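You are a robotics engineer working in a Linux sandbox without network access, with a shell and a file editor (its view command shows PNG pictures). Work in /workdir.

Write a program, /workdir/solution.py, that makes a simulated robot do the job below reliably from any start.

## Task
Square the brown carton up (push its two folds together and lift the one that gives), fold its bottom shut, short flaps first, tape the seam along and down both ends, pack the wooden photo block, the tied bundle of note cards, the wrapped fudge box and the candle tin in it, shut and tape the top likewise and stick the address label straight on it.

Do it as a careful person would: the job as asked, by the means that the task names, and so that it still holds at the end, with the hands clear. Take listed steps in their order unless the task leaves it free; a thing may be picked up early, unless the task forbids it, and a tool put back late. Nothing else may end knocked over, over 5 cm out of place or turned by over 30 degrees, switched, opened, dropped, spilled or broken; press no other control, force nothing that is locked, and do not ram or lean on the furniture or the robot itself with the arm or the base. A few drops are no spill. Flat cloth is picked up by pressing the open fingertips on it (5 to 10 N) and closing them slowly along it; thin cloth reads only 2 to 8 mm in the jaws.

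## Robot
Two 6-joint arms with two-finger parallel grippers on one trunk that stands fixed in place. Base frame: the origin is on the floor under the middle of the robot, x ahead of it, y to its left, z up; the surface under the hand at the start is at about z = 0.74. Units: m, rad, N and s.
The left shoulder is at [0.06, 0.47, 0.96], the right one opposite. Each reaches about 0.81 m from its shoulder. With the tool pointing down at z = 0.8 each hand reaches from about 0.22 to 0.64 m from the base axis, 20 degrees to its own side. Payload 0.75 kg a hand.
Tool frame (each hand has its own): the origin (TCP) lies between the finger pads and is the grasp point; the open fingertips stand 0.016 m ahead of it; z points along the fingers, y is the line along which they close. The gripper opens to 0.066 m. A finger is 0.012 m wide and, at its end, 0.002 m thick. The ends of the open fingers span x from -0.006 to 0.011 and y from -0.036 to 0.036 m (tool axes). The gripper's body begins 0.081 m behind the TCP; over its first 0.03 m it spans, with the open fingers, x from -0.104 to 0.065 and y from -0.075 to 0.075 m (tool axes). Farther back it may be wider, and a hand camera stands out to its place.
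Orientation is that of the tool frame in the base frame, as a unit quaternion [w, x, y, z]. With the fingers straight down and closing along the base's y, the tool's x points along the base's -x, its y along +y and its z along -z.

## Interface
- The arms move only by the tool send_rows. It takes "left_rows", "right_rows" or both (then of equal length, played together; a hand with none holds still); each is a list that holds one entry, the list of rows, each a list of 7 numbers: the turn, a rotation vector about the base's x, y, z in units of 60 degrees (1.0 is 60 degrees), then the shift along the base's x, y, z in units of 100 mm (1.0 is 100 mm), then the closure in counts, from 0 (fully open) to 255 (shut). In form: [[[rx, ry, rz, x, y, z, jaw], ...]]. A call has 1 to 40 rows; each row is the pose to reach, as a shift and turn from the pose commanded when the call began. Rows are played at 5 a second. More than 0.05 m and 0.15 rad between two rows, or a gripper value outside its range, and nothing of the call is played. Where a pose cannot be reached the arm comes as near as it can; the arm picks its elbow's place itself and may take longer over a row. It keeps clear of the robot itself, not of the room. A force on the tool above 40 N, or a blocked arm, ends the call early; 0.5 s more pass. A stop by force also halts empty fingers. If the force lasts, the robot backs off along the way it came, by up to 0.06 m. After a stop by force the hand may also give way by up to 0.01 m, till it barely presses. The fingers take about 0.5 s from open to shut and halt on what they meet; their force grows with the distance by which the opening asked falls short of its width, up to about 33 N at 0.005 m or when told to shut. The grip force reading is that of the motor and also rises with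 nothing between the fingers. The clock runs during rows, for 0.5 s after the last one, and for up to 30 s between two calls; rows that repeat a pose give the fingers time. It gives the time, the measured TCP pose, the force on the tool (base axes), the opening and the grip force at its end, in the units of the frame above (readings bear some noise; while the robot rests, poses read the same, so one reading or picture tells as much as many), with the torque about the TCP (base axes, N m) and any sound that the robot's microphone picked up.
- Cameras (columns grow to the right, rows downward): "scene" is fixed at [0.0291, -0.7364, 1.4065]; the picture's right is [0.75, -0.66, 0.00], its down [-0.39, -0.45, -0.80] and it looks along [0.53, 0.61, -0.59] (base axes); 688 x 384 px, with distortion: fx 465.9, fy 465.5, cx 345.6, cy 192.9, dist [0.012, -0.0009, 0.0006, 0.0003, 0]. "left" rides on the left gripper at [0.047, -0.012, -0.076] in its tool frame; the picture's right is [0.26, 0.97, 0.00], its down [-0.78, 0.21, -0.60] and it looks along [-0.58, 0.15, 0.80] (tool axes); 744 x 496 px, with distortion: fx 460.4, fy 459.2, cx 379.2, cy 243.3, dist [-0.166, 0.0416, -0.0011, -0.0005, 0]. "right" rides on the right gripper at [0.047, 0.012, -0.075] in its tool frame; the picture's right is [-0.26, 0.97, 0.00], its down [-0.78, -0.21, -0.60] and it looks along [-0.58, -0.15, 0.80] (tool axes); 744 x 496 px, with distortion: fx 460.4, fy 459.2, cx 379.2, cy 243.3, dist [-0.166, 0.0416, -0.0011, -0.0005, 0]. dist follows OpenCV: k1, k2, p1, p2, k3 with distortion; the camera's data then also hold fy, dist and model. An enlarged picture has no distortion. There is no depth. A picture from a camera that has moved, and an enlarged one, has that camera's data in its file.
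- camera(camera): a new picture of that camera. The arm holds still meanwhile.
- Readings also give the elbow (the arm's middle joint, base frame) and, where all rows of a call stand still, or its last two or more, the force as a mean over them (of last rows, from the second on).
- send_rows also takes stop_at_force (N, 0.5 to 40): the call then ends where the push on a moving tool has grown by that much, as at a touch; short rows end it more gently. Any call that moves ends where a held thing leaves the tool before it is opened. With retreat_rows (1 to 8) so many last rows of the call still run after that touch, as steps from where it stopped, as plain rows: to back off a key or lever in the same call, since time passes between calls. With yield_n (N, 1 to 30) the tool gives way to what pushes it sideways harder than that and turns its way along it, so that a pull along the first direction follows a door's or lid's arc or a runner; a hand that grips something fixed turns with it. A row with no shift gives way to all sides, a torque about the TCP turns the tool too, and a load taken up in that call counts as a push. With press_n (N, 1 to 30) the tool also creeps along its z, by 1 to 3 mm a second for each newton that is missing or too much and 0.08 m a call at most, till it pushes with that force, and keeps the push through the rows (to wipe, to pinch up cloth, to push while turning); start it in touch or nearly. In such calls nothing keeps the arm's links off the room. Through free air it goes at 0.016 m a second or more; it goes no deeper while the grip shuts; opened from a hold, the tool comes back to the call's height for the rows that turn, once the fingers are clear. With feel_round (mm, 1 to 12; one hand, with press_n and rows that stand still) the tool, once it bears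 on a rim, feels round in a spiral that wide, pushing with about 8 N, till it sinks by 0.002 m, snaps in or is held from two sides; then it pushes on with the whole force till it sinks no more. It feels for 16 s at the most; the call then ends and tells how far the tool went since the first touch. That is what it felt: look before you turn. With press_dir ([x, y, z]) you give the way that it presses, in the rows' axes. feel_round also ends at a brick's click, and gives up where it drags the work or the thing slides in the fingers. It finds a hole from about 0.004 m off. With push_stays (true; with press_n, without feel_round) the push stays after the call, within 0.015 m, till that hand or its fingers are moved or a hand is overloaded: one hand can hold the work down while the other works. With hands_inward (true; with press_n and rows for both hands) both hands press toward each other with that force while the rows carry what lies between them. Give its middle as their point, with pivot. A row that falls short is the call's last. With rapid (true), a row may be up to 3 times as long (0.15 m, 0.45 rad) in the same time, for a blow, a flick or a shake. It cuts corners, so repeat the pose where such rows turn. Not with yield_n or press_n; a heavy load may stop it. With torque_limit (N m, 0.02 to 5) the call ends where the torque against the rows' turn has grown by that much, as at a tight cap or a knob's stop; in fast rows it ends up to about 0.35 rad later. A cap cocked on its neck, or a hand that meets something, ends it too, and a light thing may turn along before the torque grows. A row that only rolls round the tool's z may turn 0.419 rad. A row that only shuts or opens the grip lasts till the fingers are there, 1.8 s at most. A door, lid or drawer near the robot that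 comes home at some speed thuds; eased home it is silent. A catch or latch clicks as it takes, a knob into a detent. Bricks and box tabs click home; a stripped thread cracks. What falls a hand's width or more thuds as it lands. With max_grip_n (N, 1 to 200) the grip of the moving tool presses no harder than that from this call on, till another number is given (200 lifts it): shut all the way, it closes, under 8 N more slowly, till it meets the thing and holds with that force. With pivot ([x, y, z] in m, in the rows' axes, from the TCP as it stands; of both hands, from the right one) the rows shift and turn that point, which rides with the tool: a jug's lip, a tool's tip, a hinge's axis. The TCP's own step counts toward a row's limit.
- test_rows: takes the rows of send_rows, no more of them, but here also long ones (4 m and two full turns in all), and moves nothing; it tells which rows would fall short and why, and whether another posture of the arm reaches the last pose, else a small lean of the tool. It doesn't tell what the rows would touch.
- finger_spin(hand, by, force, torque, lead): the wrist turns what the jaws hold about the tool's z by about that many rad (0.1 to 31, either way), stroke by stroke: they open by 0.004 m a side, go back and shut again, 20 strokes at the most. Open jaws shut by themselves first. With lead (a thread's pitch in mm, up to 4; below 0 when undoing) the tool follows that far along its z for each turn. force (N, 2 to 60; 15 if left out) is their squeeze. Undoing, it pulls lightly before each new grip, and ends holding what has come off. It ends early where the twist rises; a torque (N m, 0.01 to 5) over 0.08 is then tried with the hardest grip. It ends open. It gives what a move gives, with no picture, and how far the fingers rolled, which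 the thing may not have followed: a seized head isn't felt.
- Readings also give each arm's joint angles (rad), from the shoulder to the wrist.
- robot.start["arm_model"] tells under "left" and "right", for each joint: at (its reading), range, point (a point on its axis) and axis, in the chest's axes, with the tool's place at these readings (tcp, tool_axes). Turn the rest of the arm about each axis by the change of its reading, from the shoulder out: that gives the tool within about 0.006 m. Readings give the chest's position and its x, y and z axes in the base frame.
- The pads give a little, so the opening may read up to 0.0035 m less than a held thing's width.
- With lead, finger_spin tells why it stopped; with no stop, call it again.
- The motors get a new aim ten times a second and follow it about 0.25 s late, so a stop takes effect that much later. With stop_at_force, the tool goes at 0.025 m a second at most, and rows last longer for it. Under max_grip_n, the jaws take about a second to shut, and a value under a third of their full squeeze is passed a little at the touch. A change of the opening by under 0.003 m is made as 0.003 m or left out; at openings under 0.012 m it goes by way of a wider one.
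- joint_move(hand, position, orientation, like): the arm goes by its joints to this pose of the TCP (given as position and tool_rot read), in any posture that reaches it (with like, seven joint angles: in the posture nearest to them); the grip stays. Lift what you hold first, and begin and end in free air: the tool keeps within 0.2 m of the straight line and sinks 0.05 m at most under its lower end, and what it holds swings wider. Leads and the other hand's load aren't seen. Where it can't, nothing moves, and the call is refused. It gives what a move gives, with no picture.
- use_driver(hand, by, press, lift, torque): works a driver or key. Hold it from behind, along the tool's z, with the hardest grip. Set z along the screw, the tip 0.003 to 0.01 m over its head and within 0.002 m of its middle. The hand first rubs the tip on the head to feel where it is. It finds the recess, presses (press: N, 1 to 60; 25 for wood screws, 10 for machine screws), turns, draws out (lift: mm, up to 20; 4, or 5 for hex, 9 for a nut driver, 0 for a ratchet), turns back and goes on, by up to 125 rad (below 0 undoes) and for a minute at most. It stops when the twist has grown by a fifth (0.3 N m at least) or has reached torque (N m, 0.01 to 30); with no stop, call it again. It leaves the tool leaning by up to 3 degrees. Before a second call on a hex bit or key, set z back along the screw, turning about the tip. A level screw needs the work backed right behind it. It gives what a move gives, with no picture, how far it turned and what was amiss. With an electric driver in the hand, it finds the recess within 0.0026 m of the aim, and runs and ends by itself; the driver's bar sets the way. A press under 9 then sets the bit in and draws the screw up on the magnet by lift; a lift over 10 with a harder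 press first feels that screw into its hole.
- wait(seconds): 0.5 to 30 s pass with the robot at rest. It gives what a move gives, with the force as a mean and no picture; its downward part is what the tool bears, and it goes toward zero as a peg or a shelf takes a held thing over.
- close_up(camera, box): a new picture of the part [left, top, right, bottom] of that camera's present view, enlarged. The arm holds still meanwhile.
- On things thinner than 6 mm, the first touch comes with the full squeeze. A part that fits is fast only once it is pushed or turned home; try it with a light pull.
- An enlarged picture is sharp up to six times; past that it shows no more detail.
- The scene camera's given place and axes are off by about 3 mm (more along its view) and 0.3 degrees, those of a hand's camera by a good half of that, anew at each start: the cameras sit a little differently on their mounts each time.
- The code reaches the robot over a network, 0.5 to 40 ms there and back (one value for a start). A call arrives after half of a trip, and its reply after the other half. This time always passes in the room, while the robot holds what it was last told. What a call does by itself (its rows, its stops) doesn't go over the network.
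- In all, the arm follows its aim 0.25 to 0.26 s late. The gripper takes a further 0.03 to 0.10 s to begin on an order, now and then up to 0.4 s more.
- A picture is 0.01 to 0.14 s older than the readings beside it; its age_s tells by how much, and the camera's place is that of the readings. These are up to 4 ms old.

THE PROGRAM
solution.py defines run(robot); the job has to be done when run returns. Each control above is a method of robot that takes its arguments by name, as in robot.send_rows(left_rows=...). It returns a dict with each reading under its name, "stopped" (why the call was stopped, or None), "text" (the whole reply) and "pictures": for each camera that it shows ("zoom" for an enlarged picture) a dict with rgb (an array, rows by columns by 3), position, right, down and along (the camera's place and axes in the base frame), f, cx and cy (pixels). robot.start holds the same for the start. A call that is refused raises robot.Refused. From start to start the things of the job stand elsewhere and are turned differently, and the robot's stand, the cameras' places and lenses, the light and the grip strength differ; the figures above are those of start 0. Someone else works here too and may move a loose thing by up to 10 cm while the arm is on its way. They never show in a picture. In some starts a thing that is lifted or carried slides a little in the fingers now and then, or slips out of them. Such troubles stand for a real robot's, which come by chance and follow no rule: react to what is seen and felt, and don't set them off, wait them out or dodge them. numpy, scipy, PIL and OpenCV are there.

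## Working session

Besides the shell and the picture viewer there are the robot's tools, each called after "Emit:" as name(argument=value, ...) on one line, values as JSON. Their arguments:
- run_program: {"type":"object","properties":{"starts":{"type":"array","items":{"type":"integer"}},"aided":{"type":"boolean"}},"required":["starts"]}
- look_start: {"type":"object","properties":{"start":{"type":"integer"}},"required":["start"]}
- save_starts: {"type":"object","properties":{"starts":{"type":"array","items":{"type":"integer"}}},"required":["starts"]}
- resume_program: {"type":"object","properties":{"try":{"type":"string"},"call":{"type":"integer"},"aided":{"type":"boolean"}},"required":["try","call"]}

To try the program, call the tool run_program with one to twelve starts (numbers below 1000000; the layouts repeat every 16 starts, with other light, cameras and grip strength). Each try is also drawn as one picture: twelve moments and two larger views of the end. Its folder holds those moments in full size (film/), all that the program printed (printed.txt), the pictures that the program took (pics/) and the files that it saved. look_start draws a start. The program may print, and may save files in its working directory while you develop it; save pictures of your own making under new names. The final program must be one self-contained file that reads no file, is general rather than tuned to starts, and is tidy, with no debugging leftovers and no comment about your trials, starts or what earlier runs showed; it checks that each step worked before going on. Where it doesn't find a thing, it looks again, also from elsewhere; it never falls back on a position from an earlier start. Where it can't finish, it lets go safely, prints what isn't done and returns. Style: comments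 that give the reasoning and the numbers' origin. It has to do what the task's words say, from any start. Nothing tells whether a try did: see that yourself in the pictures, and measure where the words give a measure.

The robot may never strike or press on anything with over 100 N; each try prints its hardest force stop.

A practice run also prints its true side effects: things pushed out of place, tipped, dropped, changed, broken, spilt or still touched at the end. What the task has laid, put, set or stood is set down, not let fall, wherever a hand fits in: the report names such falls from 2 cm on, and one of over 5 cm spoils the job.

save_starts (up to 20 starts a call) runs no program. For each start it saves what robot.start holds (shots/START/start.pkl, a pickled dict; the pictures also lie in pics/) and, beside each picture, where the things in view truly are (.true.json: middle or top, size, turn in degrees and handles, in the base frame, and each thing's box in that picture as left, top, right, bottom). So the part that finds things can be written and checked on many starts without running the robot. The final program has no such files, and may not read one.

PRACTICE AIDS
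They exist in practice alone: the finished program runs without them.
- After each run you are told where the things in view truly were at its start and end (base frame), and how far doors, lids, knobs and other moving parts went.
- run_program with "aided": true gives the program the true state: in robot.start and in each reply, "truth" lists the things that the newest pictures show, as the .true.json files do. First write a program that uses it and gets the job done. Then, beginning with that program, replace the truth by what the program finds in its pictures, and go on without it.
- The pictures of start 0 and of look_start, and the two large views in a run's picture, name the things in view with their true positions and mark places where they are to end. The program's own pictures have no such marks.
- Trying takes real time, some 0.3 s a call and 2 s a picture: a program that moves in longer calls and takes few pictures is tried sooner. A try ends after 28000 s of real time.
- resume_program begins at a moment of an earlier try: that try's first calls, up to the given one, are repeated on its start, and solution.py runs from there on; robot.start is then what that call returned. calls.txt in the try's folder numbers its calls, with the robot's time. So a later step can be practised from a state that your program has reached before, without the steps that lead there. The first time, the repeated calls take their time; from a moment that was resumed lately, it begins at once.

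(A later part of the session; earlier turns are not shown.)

```bash
cd /workdir; cat src/a_base.py src/b_cam.py src/c_kin.py src/c_room.py
```

```text
import collections
import functools
import itertools
import math

import numpy as np
import cv2
from scipy.linalg import block_diag
from scipy.sparse.csgraph import shortest_path
from scipy.spatial import cKDTree
from scipy.spatial.transform import Rotation

X, Y, Z = np.eye(3)
DEG = math.pi / 180
SIDES = ("left", "right")
TABLE = 0.74
OPEN, SHUT = 0.066, 0.0  # openings of the jaws


class Failed(Exception):
    """A step did not work out."""


class Moved(Failed):
    """A thing isn't where it was, so the step has to be planned anew."""


def vec(*a):
    return np.array(a, float)


def unit(v):
    v = np.asarray(v, float)
    return v / (np.linalg.norm(v) + 1e-12)


def rot(axis, angle=None):
    """Rotation matrix from an axis and angle, or from a rotation vector."""
    v = np.asarray(axis, float) if angle is None else unit(axis) * angle
    return cv2.Rodrigues(v.reshape(3, 1).copy())[0]


def rot_x(a):
    c, s = math.cos(a), math.sin(a)
    return np.array([[1, 0, 0], [0, c, -s], [0, s, c]])


def rot_y(a):
    c, s = math.cos(a), math.sin(a)
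    return np.array([[c, 0, s], [0, 1, 0], [-s, 0, c]])


def rot_z(a):
    c, s = math.cos(a), math.sin(a)
    return np.array([[c, -s, 0], [s, c, 0], [0, 0, 1]])


def rotvec(R):
    return Rotation.from_matrix(R).as_rotvec()


def pose(p=(0, 0, 0), R=None):
    T = np.eye(4)
    T[:3, 3] = p
    if R is not None:
        T[:3, :3] = R
    return T


def inv(T):
    return pose(-T[:3, :3].T @ T[:3, 3], T[:3, :3].T)


def apply(T, p):
    return np.asarray(p, float) @ T[:3, :3].T + T[:3, 3]


def shifted(T, d):
    return pose(T[:3, 3] + d, T[:3, :3])


def turned(T, axis, angle, about):
    """The pose T after a turn about a line through the point `about`."""
    R = rot(axis, angle)
    return pose(about + R @ (T[:3, 3] - about), R @ T[:3, :3])


def aim(z, y):
    """Tool axes with the fingers along z, closing as nearly along y as that allows."""
    z = unit(z)
    x = unit(cross(y, z))
    return np.column_stack([x, cross(z, x), z])


def blend(A, B, s):
    R = rot(rotvec(B[:3, :3] @ A[:3, :3].T) * s) @ A[:3, :3]
    return pose(A[:3, 3] + s * (B[:3, 3] - A[:3, 3]), R)


def gap(A, B):
    """Distance and angle between two poses."""
    return np.linalg.norm(B[:3, 3] - A[:3, 3]), np.linalg.norm(rotvec(B[:3, :3] @ A[:3, :3].T))


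def line(A, B, step=0.025, turn=0.1):
    """Poses from A (left out) to B in even steps."""
    d, a = gap(A, B)
    n = max(1, math.ceil(d / step), math.ceil(a / turn))
    return [blend(A, B, (i + 1) / n) for i in range(n)]


def wrap(a, period=2 * math.pi):
    return (a + period / 2) % period - period / 2


def cross(a, b):
    return vec(a[1] * b[2] - a[2] * b[1], a[2] * b[0] - a[0] * b[2], a[0] * b[1] - a[1] * b[0])


def heading(a):
    return vec(math.cos(a), math.sin(a), 0)


class View:
    """One picture with its camera."""

    def __init__(self, pic):
        self.rgb = np.ascontiguousarray(pic["rgb"])
        self.h, self.w = self.rgb.shape[:2]
        axes = np.column_stack([pic["right"], pic["down"], pic["along"]])
        u, _, vt = np.linalg.svd(axes)
        self.T = pose(pic["position"], u @ vt)
        self.K = np.array([[pic["f"], 0, pic["cx"]], [0, pic.get("fy", pic["f"]), pic["cy"]], [0, 0, 1.0]])
        self.dist = np.array(pic.get("dist", np.zeros(5)), float)

    def project(self, pts, T=None):
        T = self.T if T is None else T
        c = (np.asarray(pts, float) - T[:3, 3]) @ T[:3, :3]
        depth = np.maximum(c[..., 2], 1e-3)
        x, y = c[..., 0] / depth, c[..., 1] / depth
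        r2 = np.minimum(x * x + y * y, 2.0)
        k1, k2, p1, p2, k3 = self.dist
        s = 1 + r2 * (k1 + r2 * (k2 + r2 * k3))
        xd = x * s + 2 * p1 * x * y + p2 * (r2 + 2 * x * x)
        yd = y * s + p1 * (r2 + 2 * y * y) + 2 * p2 * x * y
        return np.stack([self.K[0, 0] * xd + self.K[0, 2], self.K[1, 1] * yd + self.K[1, 2]], -1)

    def rays(self, uv):
        n = cv2.undistortPointsIter(np.asarray(uv, float).reshape(-1, 1, 2), self.K, self.dist, None, None,
                                    (cv2.TERM_CRITERIA_COUNT, 20, 0)).reshape(-1, 2)
        return np.c_[n, np.ones(len(n))] @ self.T[:3, :3].T

    def on_level(self, uv, z):
        d = self.rays(uv)
        return self.T[:3, 3] + d * ((z - self.T[2, 3]) / np.minimum(d[:, 2], -1e-3))[:, None]


class Chain:
    """Kinematics of one arm. Joint signs are those of the right arm; the left one's rolls are mirrored."""

    def __init__(self, model, chest, side):
        pts = np.array(model["point"], float)
        self.shoulder = pts[1] + chest
        self.sign = vec(1, 1, 1, 1, 1, 1) if side == "right" else vec(-1, 1, 1, -1, 1, -1)
        self.upper = np.linalg.norm(pts[3] - pts[1])
        self.fore = np.linalg.norm(pts[5] - pts[3])
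        self.hand = np.linalg.norm(np.array(model["tcp"]) - pts[5])
        self.crank = math.acos((pts[3] - pts[1])[2] / self.upper) - model["at"][1]
        limits = np.delete(np.array(model["range"], float), 2, 0)
        self.low, self.high = limits[:, 0], limits[:, 1]

    def links(self, q):
        """Elbow, wrist, the tool's pose and the six joint axes."""
        R1 = rot_z(q[0])
        elbow = self.shoulder + (R1 @ rot_y(q[1] + self.crank))[:, 2] * self.upper
        R3 = R1 @ rot_y(q[1] + q[2])
        wrist = elbow + R3[:, 2] * self.fore
        R4 = R3 @ rot_z(q[3])
        R6 = R4 @ rot_y(q[4]) @ rot_z(q[5])
        axes = np.array([Z, R1[:, 1], R1[:, 1], R3[:, 2], R4[:, 1], R6[:, 2]])
        return elbow, wrist, pose(wrist + R6[:, 2] * self.hand, R6), axes

    def fk(self, q):
        return self.links(q)[2]

    def ik(self, T, flip=False):
        """Elbow-up joint angles for a tool pose, or None out of reach. `flip` bends the wrist the other way."""
        d = T[:3, 3] - T[:3, 2] * self.hand - self.shoulder
        q1, r, far = math.atan2(d[1], d[0]), math.hypot(d[0], d[1]), math.sqrt(d @ d)
        c = (far ** 2 - self.upper ** 2 - self.fore ** 2) / (2 * self.upper * self.fore)
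        if abs(c) > 1:
            return None
        bend = math.acos(c)
        q2 = math.atan2(r, d[2]) - math.atan2(self.fore * math.sin(bend), self.upper + self.fore * c) - self.crank
        q3 = bend + self.crank
        W = (rot_z(q1) @ rot_y(q2 + q3)).T @ T[:3, :3]
        q4, q5, q6 = math.atan2(W[1, 2], W[0, 2]), math.acos(max(-1, min(1, W[2, 2]))), math.atan2(W[2, 1], -W[2, 0])
        return vec(q1, q2, q3, wrap(q4 + math.pi), -q5, wrap(q6 + math.pi)) if flip else vec(q1, q2, q3, q4, q5, q6)

    def margin(self, q):
        """Smallest distance to a joint limit; a straight elbow and a straight wrist count as limits."""
        if q is None:
            return -1.0
        return min((q - self.low).min(), (self.high - q).min(), q[2] - self.crank - 0.2, abs(q[4]) - 0.15)

    def weight_torques(self, q, load=0.0, at=(0, 0, 0)):
        """Joint torques from gravity, with rough link masses for an arm of this size and a load in the hand."""
        elbow, wrist, T, axes = self.links(q)
        joints = np.array([self.shoulder, self.shoulder, elbow, wrist, wrist, wrist])
        lumps = [(0.8, 0.3 * self.shoulder + 0.7 * elbow, 2), (1.1, (elbow + wrist) / 2, 3),
                 (1.0, apply(T, (-0.008, 0, -0.125)), 6), (load, apply(T, at), 6)]
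        torque = np.zeros(6)
        for mass, p, n in lumps:
            arm = p - joints[:n]
            torque[:n] += 9.81 * mass * (axes[:n, 1] * arm[:, 0] - axes[:n, 0] * arm[:, 1])
        return torque

    def push_torques(self, q, force, at):
        """Joint torques that exert `force` at the point `at` (tool axes)."""
        elbow, wrist, T, axes = self.links(q)
        joints = np.array([self.shoulder, self.shoulder, elbow, wrist, wrist, wrist])
        return (axes * np.cross(apply(T, at) - joints, force)).sum(1)


class Solid:
    """A box with half sizes `half` at the pose T; `round_` rounds its upright edges, up to a cylinder."""

    def __init__(self, T, half, round_=0.0):
        self.T, self.half, self.round = T, np.array(half, float), round_

    def distance(self, points):
        q = np.abs((points - self.T[:3, 3]) @ self.T[:3, :3]) - self.half
        xy = q[:, :2] + self.round
        flat = np.linalg.norm(np.maximum(xy, 0), axis=1) + np.minimum(xy.max(1), 0) - self.round
        return np.hypot(np.maximum(flat, 0), np.maximum(q[:, 2], 0)) + np.minimum(np.maximum(flat, q[:, 2]), 0)

    def moved(self, T):
        return Solid(T @ self.T, self.half, self.round)

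    def grown(self, by):
        return Solid(self.T, np.maximum(self.half + by, 1e-4), self.round and self.round + by)

    def skin(self, step=0.02):
        """Points on the surface."""
        grid = np.stack(np.meshgrid(*[np.linspace(-h, h, math.ceil(2 * h / step) + 1) for h in self.half]), -1)
        p = grid.reshape(-1, 3)
        p = p[(np.abs(p) > self.half - 1e-9).any(1)]
        core = np.clip(p[:, :2], self.round - self.half[:2], self.half[:2] - self.round)
        out = p[:, :2] - core
        p[:, :2] = core + out * np.minimum(1, self.round / (np.linalg.norm(out, axis=1, keepdims=True) + 1e-9))
        return apply(self.T, p)

    def hides(self, eye, points):
        """Which of the points lie behind this solid, seen from `eye`."""
        a, d = apply(inv(self.T), eye), (points - eye) @ self.T[:3, :3] + 1e-12
        t = np.sort([(-self.half - a) / d, (self.half - a) / d], axis=0)
        near, far = t[0].max(1), np.minimum(t[1].min(1), 1)
        hit = (near < far) & (far > 0)
        if self.round:
            hit &= self.distance(eye + (points - eye) * ((near + far) / 2)[:, None]) < 0
        return hit

    def edges(self, eye, step):
        """The edges that face `eye`, cut into pieces: both ends of each piece, in own axes."""
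        e, h = apply(inv(self.T), eye), self.half
        lines = []
        if self.round:
            a = np.linspace(0, 2 * math.pi, max(12, round(2 * math.pi * h[0] / step)) + 1)
            rim = np.c_[np.cos(a), np.sin(a), 0 * a] * h[0]
            for s in (-1, 1):
                ends = rim + Z * s * h[2]
                lines += [(p, q) for p, q in zip(ends, ends[1:]) if s * e[2] > h[2] or (e - p)[:2] @ p[:2] > 0]
                side = h[0] * heading(math.atan2(e[1], e[0]) + s * math.acos(min(1, h[0] / math.hypot(e[0], e[1]))))
                lines.append((side - Z * h[2], side + Z * h[2]))
        else:
            for k, s, t in itertools.product(range(3), (-1, 1), (-1, 1)):
                i, j = (k + 1) % 3, (k + 2) % 3
                if h[k] > 0.004 and (s * e[i] > h[i] or t * e[j] > h[j]):
                    lines.append(np.roll([(-1, s, t), (1, s, t)], k, axis=1) * h)
        cuts = [np.linspace(p, q, max(1, round(np.linalg.norm(q - p) / step)) + 1) for p, q in lines]
        return np.concatenate([np.stack([c[:-1], c[1:]], 1) for c in cuts] or [np.zeros((0, 2, 3))])


def block(x0, x1, y0, y1, z0, z1):
    return Solid(pose(vec(x0 + x1, y0 + y1, z0 + z1) / 2), vec(x1 - x0, y1 - y0, z1 - z0) / 2)


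def drum(x, y, radius, z0, z1):
    return Solid(pose(vec(x, y, (z0 + z1) / 2)), (radius, radius, (z1 - z0) / 2), radius)


def rod(a, b, half):
    return Solid(pose((a + b) / 2, aim(b - a, Y + 0.1 * X)), (half, half, np.linalg.norm(b - a) / 2 + half / 2))


def put(parts, T):
    return [part.moved(T) for part in parts]


def on_table(x, y, yaw, z=0.0):
    return pose((x, y, TABLE + z), rot_z(yaw))


def place_of(T):
    return vec(T[0, 3], T[1, 3], math.atan2(T[1, 0], T[0, 0]))


def spread_out(p, places):
    """A thing's points p as they lie at each of many places (x, y, yaw)."""
    c, s = np.cos(places[:, 2:]), np.sin(places[:, 2:])
    return np.stack(np.broadcast_arrays(places[:, :1] + c * p[:, 0] - s * p[:, 1],
                                        places[:, 1:2] + s * p[:, 0] + c * p[:, 1], TABLE + p[:, 2]), -1)


TIP = 0.016  # the fingertips stand this far ahead of the TCP
# A finger in sections: distance behind its tip, half width along the tool's x, thickness along y.
FINGER = [(0.0, 0.006, 0.002), (0.068, 0.028, 0.028), (0.09, 0.02, 0.03)]
# The rest of the hand in tool axes, from the data sheet's bounds: finger rail, hand camera, bracket, motors.
HAND = [block(-0.02, 0.02, -0.075, 0.075, -0.102, -0.076), block(0.028, 0.065, -0.026, 0.026, -0.097, -0.064),
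        block(-0.104, -0.062, -0.022, 0.022, -0.14, -0.095), block(-0.07, 0.0, -0.022, 0.022, -0.16, -0.125),
        block(-0.028, 0.028, -0.032, 0.032, -0.22, -0.1)]
HAND_SKIN = np.concatenate([part.skin(0.025) for part in HAND])


@functools.lru_cache(maxsize=64)
def finger_skin(width, beyond=0.0):
    """Points on both fingers in tool axes, from `beyond` behind the tips on."""
    back, half, thick = np.transpose(FINGER)
    return np.array([(s * np.interp(b, back, half), side * (width / 2 + t * np.interp(b, back, thick)), TIP - b)
                     for b in (0.0, 0.01, 0.02, 0.035, 0.05, 0.068, 0.09) if b >= beyond
                     for s in (-1, 0, 1) for t in (0, 1) for side in (-1, 1)])


def clearance(points, solids, enough=0.05):
    """How near the points come to the solids; any distance over `enough` counts as that."""
    low, high = points.min(0), points.max(0)
    for solid in solids:
        size = np.abs(solid.T[:3, :3]) @ solid.half
        if np.maximum(low - solid.T[:3, 3] - size, solid.T[:3, 3] - size - high).max() < max(enough, 0):
            enough = min(enough, solid.distance(points).min())
    return enough
```

```bash
cd /workdir; cat src/d_arm.py src/e_calib.py
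```

```text
# A soft joint comes to rest short of its aim: by its friction (rad, against the way it last moved) and by its
# share of the weight (rad per N m). Both are this arm type's figures, from commanded against read angles.
FRICTION_LAG = vec(4.3, 11.0, 9.3, 3.5, 2.7, 5.5) * 1e-3
WEIGHT_LAG = vec(0.0, 2.0, 2.1, 12.0, 7.7, 0.0) * 1e-3
SOFTNESS = vec(13.5, 4.0, 4.5, 13.0, 6.0, 50.0) * 1e-3  # rad per N m that a joint gives under a push


def at_tip(p, R):
    """The tool pose that puts the fingertips at p."""
    return pose(p - R[:, 2] * TIP, R)


def tip_of(T):
    return T[:3, 3] + T[:3, 2] * TIP


def hand_at(p, toward_x, toward_y, closing):
    """The fingertips at p, pointing down, with the hand leaning toward x and y by these angles (degrees)."""
    return at_tip(vec(*p), aim(-vec(math.tan(toward_x * DEG), math.tan(toward_y * DEG), 1), closing))


def joint_gap(a, b):
    """The length of a move by the joints; the first three carry the hand farther."""
    return np.abs((b - a) * vec(1.6, 1.6, 1.6, 1, 1, 1)).max(-1)


def joint_line(a, b, step=0.12):
    """Joint angles from a (left out) to b, by default in steps that fit a row each."""
    return np.linspace(a, b, max(1, math.ceil(joint_gap(a, b) / step)) + 1)[1:]


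def quaternion(R):
    x, y, z, w = Rotation.from_matrix(R).as_quat()
    return [float(w), float(x), float(y), float(z)]


class Arm:
    """One arm. `read` and `cmd` are in the motors' terms; `pose` and `goal` are true poses in the room."""

    def __init__(self, side, start):
        self.side = side
        self.motors, self.chain = (Chain(start["arm_model"][side], np.array(start["chest position"]), side)
                                   for _ in range(2))  # as the readings have it, and as it truly stands
        self.offset = np.zeros(6)  # true minus read joint angles, found by calibration
        self.way = np.zeros(6)  # -1..1: the way each joint last moved
        self.trim = np.zeros(6)  # what settling has added to the command
        self.carry()
        self.push, self.push_at = np.zeros(3), vec(0, 0, TIP)  # the force that the tool is to exert, and where
        self.jaw = OPEN
        self.astray = False  # the robot's commanded pose is known only roughly
        self.take(start)
        self.mount = inv(self.read) @ View(start["pictures"][side]).T
        self.rest()

    def take(self, reply):
        s = self.side
        w, x, y, z = reply[s + "_tool_rot"]
        self.read = pose(reply[s + "_position"], Rotation.from_quat([x, y, z, w]).as_matrix())
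        joints = np.delete(np.array(reply[s + "_joint angles"]), 2) * self.chain.sign
        self.flip = joints[4] < 0
        q = self.motors.ik(self.read, self.flip)
        self.q_read = joints if q is None or np.abs(q - joints).max() > 0.02 else q
        self.force = np.array(reply[s + "_contact_force"])
        self.torque = np.array(reply[s + "_ft_torque"])
        self.width = reply[s + "_gripper_width"]

    @property
    def q(self):
        return self.q_read + self.offset

    @property
    def pose(self):
        return self.chain.fk(self.q)

    @property
    def tip(self):
        return tip_of(self.pose)

    @property
    def lag(self):
        """How far the tool is from where it was sent."""
        return self.pose[:3, 3] - self.goal[:3, 3]

    def rest(self):
        """The commanded pose is the measured one, as at the start and after a stop."""
        self.cmd, self.goal, self.q_goal = self.read.copy(), self.pose, self.q
        self.way, self.trim = np.zeros(6), np.zeros(6)

    def ease(self, T, flip=False):
        """How far the joints stay from their limits at this pose (rad); below 0 it is out of reach."""
        q = self.chain.ik(T, flip)
        return -1.0 if q is None else min(self.chain.margin(q - self.offset), abs(q[4]) - 0.15)

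    def skin(self, q, width):
        """Points on the hand, on what it holds and round the forearm, which is about 0.07 m thick."""
        elbow, wrist, T, axes = self.chain.links(q)
        forearm = np.linspace(wrist, elbow, 7)[:, None] + 0.038 * np.array([-Z, axes[1], -axes[1]])
        return np.r_[apply(T, np.r_[HAND_SKIN, finger_skin(width), self.held]), forearm.reshape(-1, 3)]

    @property
    def solids(self):
        elbow, wrist, T, _ = self.chain.links(self.q)
        back, half, thick = np.transpose(FINGER)
        fingers = [block(-np.interp(b, back, half), np.interp(b, back, half),
                         *sorted(side * (self.width / 2 + vec(0, np.interp(b, back, thick)))), TIP - b, TIP - b + 0.023)
                   for b in (0.023, 0.046, 0.069, 0.092) for side in (-1, 1)]
        return put(HAND + fingers, T) + [rod(wrist, elbow, 0.04), rod(elbow, self.chain.shoulder, 0.045)]

    def carry(self, thing=None, grasp=np.eye(4), load=0.0):
        """Note what the hand holds, the tool's pose in that thing's axes, and its mass."""
        self.thing, self.grasp, self.load = thing, grasp, load
        parts = put(thing.parts, inv(grasp)) if thing else []
        self.held = np.concatenate([part.skin(0.03) for part in parts] or [np.zeros((0, 3))])
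        self.load_at = self.held.mean(0) if thing else np.zeros(3)

    def command(self, T):
        """The motor angles to ask for so that the tool comes to rest at the true pose T."""
        q = self.chain.ik(T, self.flip)
        if q is None or self.chain.margin(q - self.offset) < -0.1:
            raise Failed(f"the {self.side} arm can't reach {np.round(T[:3, 3], 3)}")
        self.way = np.clip(self.way + (q - self.q_goal) / 0.003, -1, 1)
        self.trim *= np.exp(-np.abs(q - self.q_goal) / 0.1)
        self.goal, self.q_goal = T, q
        sag = WEIGHT_LAG * self.chain.weight_torques(q, self.load, self.load_at)
        give = SOFTNESS * self.chain.push_torques(q, self.push, self.push_at)
        q = q - self.offset - sag + give + FRICTION_LAG * self.way + self.trim
        return np.clip(q, self.chain.low + 0.01, self.chain.high - 0.01)


class Rig:
    """The robot: both arms, moved by true poses, and the cameras."""

    def __init__(self, robot):
        self.robot = robot
        self.left, self.right = self.arms = [Arm(side, robot.start) for side in SIDES]
        self.heard = ""  # the text of the last reply

    def call(self, name, **args):
        reply = getattr(self.robot, name)(**args)
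        self.heard = reply["text"]
        if "left_position" in reply:
            for arm in self.arms:
                arm.take(reply)
        return reply

    def play(self, paths, jaws=None, **options):
        """Move arms along lists of true poses, together; `jaws` gives new openings."""
        count = max(len(p) for p in paths.values())
        jaws = {arm: (jaws or {}).get(arm, arm.jaw) for arm in paths}
        steps = []
        last = {arm: arm.cmd for arm in paths}
        for i in range(count):
            to = {arm: arm.motors.fk(arm.command(p[min(i, len(p) - 1)])) for arm, p in paths.items()}
            # A row may be 0.05 m and 0.15 rad long.
            n = max(len(line(last[arm], to[arm], 0.048, 0.145)) for arm in paths)
            steps += [{arm: blend(last[arm], to[arm], (k + 1) / n) for arm in paths} for k in range(n)]
            last = to
        for i in range(0, len(steps), 40):
            args = {}
            for arm in paths:
                rows = [np.r_[rotvec(s[arm][:3, :3] @ arm.cmd[:3, :3].T) / (60 * DEG),
                              (s[arm][:3, 3] - arm.cmd[:3, 3]) * 10, round(255 * (1 - jaws[arm] / OPEN))].tolist()
                        for s in steps[i:i + 40]]
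                args[arm.side + "_rows"] = [rows]
            reply = self.call("send_rows", **args, **options)
            for arm in paths:
                arm.cmd, arm.jaw = steps[i:i + 40][-1][arm], jaws[arm]
            self.check(reply, paths)

    def check(self, reply, moved):
        if reply["stopped"] and "now the measured one" in reply["text"]:
            for arm in self.arms:
                arm.rest()
        elif reply["stopped"] or "out of reach" in reply["text"]:
            for arm in moved:
                arm.rest()
                arm.astray = True
        else:
            return
        raise Failed(f"a move ended early: {reply['stopped'] or 'out of reach'}")

    def go(self, arm, *poses, step=0.025, turn=0.1, jaw=None, **options):
        """Straight lines through the poses."""
        path = []
        for T in poses:
            path += line(path[-1] if path else arm.goal, T, step, turn)
        self.play({arm: path}, None if jaw is None else {arm: jaw}, **options)

    def both(self, left, right, step=0.025, turn=0.1, jaws=None, **options):
        goals = dict(zip(self.arms, (left, right)))
        n = max(len(line(arm.goal, T, step, turn)) for arm, T in goals.items())
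        self.play({arm: [blend(arm.goal, T, (i + 1) / n) for i in range(n)] for arm, T in goals.items()},
                  jaws, **options)

    def shift(self, arm, d, **options):
        self.go(arm, shifted(arm.goal, d), **options)

    def grip(self, arm, jaw, **options):
        self.play({arm: [arm.goal]}, {arm: jaw}, **options)

    def swing(self, arm, T):
        """Through free air by the joints, which keeps off the wrist's singular line."""
        q = arm.chain.ik(T, arm.flip)
        if q is None:
            raise Failed(f"the {arm.side} arm can't reach {np.round(T[:3, 3], 3)}")
        self.play({arm: [arm.chain.fk(p) for p in joint_line(arm.q_goal, q)]})

    def jump(self, arm, q):
        """A short joint_move. It can bend the wrist the other way, and it sets the commanded pose anew."""
        before, arm.flip = arm.flip, q[4] < 0
        try:
            asked = arm.command(arm.chain.fk(q))
        finally:
            arm.flip = before
        arm.cmd, arm.astray = arm.motors.fk(asked), False
        like = np.insert(asked * arm.chain.sign, 2, 0).tolist()
        self.check(self.call("joint_move", hand=arm.side, position=arm.cmd[:3, 3].tolist(),
                             orientation=quaternion(arm.cmd[:3, :3]), like=like), [arm])

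    def settle(self, *arms, within=0.0015, tries=2):
        """In free air: trim the command until the readings say that the tool is at its goal."""
        for _ in range(tries):
            off = [arm for arm in arms if np.linalg.norm(arm.lag) > within]
            if not off:
                return
            for arm in off:
                miss = np.clip(arm.q_goal - arm.q, -0.04, 0.04)
                # A joint that must turn back has to cross its friction band first.
                back = (miss * arm.way < 0) & (np.abs(miss) > 0.002)
                arm.trim += np.where(miss * arm.way < 0, 0, 0.8 * miss)
                arm.way = np.where(back, 0.8 * np.sign(miss), arm.way)
            self.play({arm: [arm.goal] for arm in off})

    def look(self, source):
        """A picture from an arm's camera or, with None, from the scene camera; a hand's has its true pose."""
        name = source.side if source else "scene"
        return self.placed(View(self.call("camera", camera=name)["pictures"][name]), source)

    def zoom(self, source, box):
        reply = self.call("close_up", camera=source.side if source else "scene", box=[int(b) for b in box])
        return self.placed(View(reply["pictures"]["zoom"]), source)

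    def placed(self, view, source):
        view.arm = source
        if source:
            view.q_read, view.width = source.q_read.copy(), source.width
            view.T = source.pose @ source.mount
        return view


def skew(v):
    S = np.zeros(v.shape[:-1] + (3, 3))
    S[..., 0, 1], S[..., 0, 2], S[..., 1, 2] = -v[..., 2], v[..., 1], -v[..., 0]
    return S - np.swapaxes(S, -1, -2)


def nudged(T, d):
    """The pose T shifted by d[:3] and turned about its own origin by d[3:]."""
    return pose(T[:3, 3] + d[:3], rot(d[3:]) @ T[:3, :3])


def difference(A, B):
    return np.r_[A[:3, 3] - B[:3, 3], rotvec(A[:3, :3] @ B[:3, :3].T)]


def eye_pose(arm, eye, target, roll=0.0):
    """The tool pose that puts the arm's camera at `eye`, looking at `target`, rolled from upright."""
    along = unit(np.subtract(target, eye))
    right = unit(np.cross(along, Z + 0.2 * X))
    return pose(eye, np.column_stack([right, np.cross(along, right), along]) @ rot_z(roll)) @ inv(arm.mount)


def feature_tracks(views):
    """Points of the room that show in three or more pictures: view, point and image ray of each sighting."""
    sift = cv2.SIFT_create(900, contrastThreshold=0.02)
    found = []
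    for view in views:
        mask = None if view.arm is None else (~finger_mask(view, 12)).astype(np.uint8)
        keys, desc = sift.detectAndCompute(cv2.cvtColor(view.rgb, cv2.COLOR_RGB2GRAY), mask)
        if len(keys) < 10:
            found.append(None)
            continue
        # SIFT works on a doubled picture, which shifts its points by a quarter pixel.
        rays = view.rays(np.array([k.pt for k in keys]) - 0.25) @ view.T[:3, :3]
        found.append((rays[:, :2], np.sqrt(desc / desc.sum(1, keepdims=True))))
    links = []
    for i, j in itertools.combinations([k for k, f in enumerate(found) if f], 2):
        alike = found[i][1] @ found[j][1].T
        rows, best = np.arange(len(alike)), alike.argmax(1)
        first, mutual = alike[rows, best], alike.argmax(0)[best] == rows
        alike[rows, best] = 0
        ok = np.flatnonzero(mutual & (1 - first < 0.55 * (1 - alike.max(1))))
        if len(ok) >= 16:
            inliers = cv2.findEssentialMat(found[i][0][ok], found[j][0][best[ok]], np.eye(3), cv2.USAC_ACCURATE,
                                           0.999, 1 / 460)[1]
            if inliers is not None and inliers.sum() >= 14:
                links += [(first[a], (i, a), (j, best[a])) for a in ok[inliers.ravel() > 0]]
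    track = {}
    for _, a, b in sorted(links, reverse=True):
        A, B = track.setdefault(a, dict([a])), track.setdefault(b, dict([b]))
        if A is not B and not A.keys() & B.keys():
            A.update(B)
            track.update({item: A for item in B.items()})
    tracks = sorted({id(t): t for t in track.values() if len(t) >= 3}.values(), key=len, reverse=True)[:1200]
    seen = [(i, n, found[i][0][a]) for n, t in enumerate(tracks) for i, a in t.items()]
    return [np.array(column) for column in zip(*seen)] if seen else [np.zeros(0, int)] * 3


def finger_mask(view, grow):
    """Where the hand's own fingers are in its camera's picture."""
    mask = np.zeros((view.h, view.w), np.uint8)
    for side in (1, -1):
        corners = [(x * s, side * (view.width / 2 + y), TIP - back)
                   for back, x, out in FINGER for s in (1, -1) for y in (0, out)]
        c = apply(inv(view.arm.mount), corners)
        # Draw the finger as a cloud of points, as a part of it lies behind the camera.
        pairs = np.array(list(itertools.combinations(c, 2)))
        s = np.linspace(0, 1, 12)[:, None, None]
        cloud = (pairs[:, 0] * s + pairs[:, 1] * (1 - s)).reshape(-1, 3)
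        uv = view.project(cloud[cloud[:, 2] > 0.015], np.eye(4))
        cv2.fillConvexPoly(mask, cv2.convexHull(np.clip(uv, -3000, 3000).astype(np.int32)), 1)
    return cv2.dilate(mask, np.ones((2 * grow + 1,) * 2, np.uint8)) > 0


# Prior spread of the unknowns: an arm's joint offsets (the rolls carry most of the stated 2 to 6 degrees), its
# camera's seat (shift, turn), the same for the other arm, and the scene camera.
ARM_SPREAD = np.r_[0.007, 0.007, 0.007, 0.04, 0.02, 0.07, [0.0015] * 3, [0.003] * 3]
SPREAD = np.r_[ARM_SPREAD, ARM_SPREAD, [0.003] * 3, [0.005] * 3]


def bundle_adjust(rig, views):
    """Find the joint offsets and camera seats under which all pictures agree on where the room's features are."""
    cam, point, ray = feature_tracks(views)
    if len(cam) < 500:
        raise Failed("too few features to calibrate on")
    n, m = len(views), point.max() + 1

    def predicted(x):
        poses = []
        for view in views:
            if view.arm is None:
                poses.append(nudged(view.T, x[24:]))
            else:
                own = x[12 * rig.arms.index(view.arm):][:12]
                poses.append(view.arm.chain.fk(view.q_read + own[:6]) @ view.arm.mount @ pose(own[6:9], rot(own[9:])))
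        return np.array(poses)

    x = np.zeros(30)
    T = predicted(x)
    # First guess for the points: nearest to all their rays, drawn a little toward the back of the table.
    d = np.einsum("nij,nj->ni", T[cam, :3, :3], np.c_[ray, np.ones(len(ray))])
    across = np.eye(3) - d[:, :, None] * d[:, None, :] / (d * d).sum(1)[:, None, None]
    A, b = np.tile(1e-3 * np.eye(3), (m, 1, 1)), np.tile(1e-3 * vec(0.65, -0.2, 0.85), (m, 1))
    np.add.at(A, point, across)
    np.add.at(b, point, np.einsum("nij,nj->ni", across, T[cam, :3, 3]))
    P = np.linalg.solve(A, b[..., None])[..., 0]
    focal = np.minimum([view.K[0, 0] for view in views], 1200)[cam]
    # Each picture may stray from the model by the noise of its readings.
    stray = np.ravel([[5e-4] * 3 + [15e-4] * 3 if view.arm else [1e-4] * 6 for view in views])
    for scale in [40, 30, 20, 14, 10, 7, 5, 3, 2, 1.5] + [1.0] * 10:
        R, w = T[cam, :3, :3], P[point] - T[cam, :3, 3]
        c = np.einsum("nji,nj->ni", R, w)
        depth = np.maximum(c[:, 2:], 0.05)
        miss = (c[:, :2] / depth - ray) * focal[:, None]
        size = np.linalg.norm(miss, axis=1)
        weight = (1 / (1 + (size / scale) ** 2) / max(0.6, scale / 2) ** 2)[:, None, None]
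        D = np.concatenate([np.tile(np.eye(2), (len(c), 1, 1)), -(c[:, :2] / depth)[..., None]], 2)
        Jp = (D * (focal[:, None] / depth)[..., None]) @ R.transpose(0, 2, 1)
        Jc = np.concatenate([-Jp, Jp @ skew(w)], 2)
        Wc, Wp = weight * Jc.transpose(0, 2, 1), weight * Jp.transpose(0, 2, 1)
        U, V, W = np.zeros((n, 6, 6)), np.tile(400 * np.eye(3), (m, 1, 1)), np.zeros((n, 6, m, 3))
        gc, gp = np.zeros((n, 6)), np.zeros((m, 3))
        np.add.at(U, cam, Wc @ Jc)
        np.add.at(V, point, Wp @ Jp)
        np.add.at(gc, cam, (Wc @ miss[..., None])[..., 0])
        np.add.at(gp, point, (Wp @ miss[..., None])[..., 0])
        W[cam, :, point] = Wc @ Jp
        V = np.linalg.inv(V)
        WV, W = np.einsum("cinj,njk->cink", W, V, optimize=True).reshape(6 * n, -1), W.reshape(6 * n, -1)

        def strays(x):
            return np.ravel([difference(a, b) for a, b in zip(T, predicted(x))]) / stray

        e = strays(x)
        J = np.c_[np.diag(1 / stray), np.transpose([(strays(x + 1e-5 * u) - e) / 1e-5 for u in np.eye(30)])]
        H = block_diag(block_diag(*U) - WV @ W.T, np.diag(SPREAD ** -2)) + J.T @ J
        step = -np.linalg.solve(H, np.r_[gc.ravel() - WV @ gp.ravel(), x / SPREAD ** 2] + J.T @ e)
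        P -= np.einsum("nij,nj->ni", V, gp + (W.T @ step[:6 * n]).reshape(m, 3))
        T = np.array([nudged(a, s) for a, s in zip(T, step[:6 * n].reshape(n, 6))])
        x += step[6 * n:]
    if (size < 1.5).sum() < 400:
        raise Failed("the pictures don't agree on a calibration")
    return x, T


DOWN = aim(-Z, Y)
PARK = {"left": pose((0.27, 0.38, 1.06), DOWN), "right": pose((0.27, -0.58, 1.06), DOWN)}

# Camera places (x, y, z, roll in degrees) for looking at the back of the table, where the leaflet gives features.
# They turn every joint both ways, which tells the offsets apart, and keep the hand above z = 0.92 and before
# x = 0.55, clear of all that stands on the table.
CALIBRATION_EYES = {
    "left": [(0.35, 0.3, 1.0, 120), (0.4, 0.3, 1.2, 60), (0.4, 0.2, 1.2, -60), (0.4, -0.1, 1.1, 0),
             (0.25, 0, 1.0, -120), (0.25, 0.3, 1.0, -120), (0.35, -0.1, 1.0, 120)],
    "right": [(0.35, 0, 1.1, 0), (0.3, -0.2, 1.2, 0), (0.25, -0.1, 1.1, -60), (0.25, -0.4, 1.0, 120),
              (0.4, -0.1, 1.2, -120), (0.3, -0.6, 1.1, 60), (0.35, -0.5, 1.0, -120)]}


def tour(rig, eyes, target):
    """Pictures from high places, one arm after the other. target(eye) is where the camera looks."""
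    views = []
    for arm in rig.arms:
        for *eye, roll in eyes[arm.side]:
            rig.swing(arm, eye_pose(arm, vec(*eye), target(eye), roll * DEG))
            views.append(rig.look(arm))
        rig.swing(arm, PARK[arm.side])
    return views


def calibrate(rig):
    """The readings are off by a constant angle at each joint. Returns the hands' pictures, with their true poses."""
    rig.swing(rig.right, PARK["right"])
    views = tour(rig, CALIBRATION_EYES, lambda eye: vec(0.6, -0.2, 0.8))
    scene = rig.look(None)
    views.append(scene)
    for y in (-0.33, -0.13):
        middle = np.clip(scene.project(vec(0.7, y, 0.86)), (115, 64), (scene.w - 115, scene.h - 64))
        views.append(rig.zoom(None, np.r_[middle - (115, 64), middle + (115, 64)]))
    x, poses = bundle_adjust(rig, views)
    for arm, own in zip(rig.arms, x[:24].reshape(2, 12)):
        arm.offset, arm.mount = own[:6], arm.mount @ pose(own[6:9], rot(own[9:]))
        arm.goal, arm.q_goal = arm.pose, arm.q
    for view, T in zip(views, poses):
        view.T = T
    return [view for view in views if view.arm]
```

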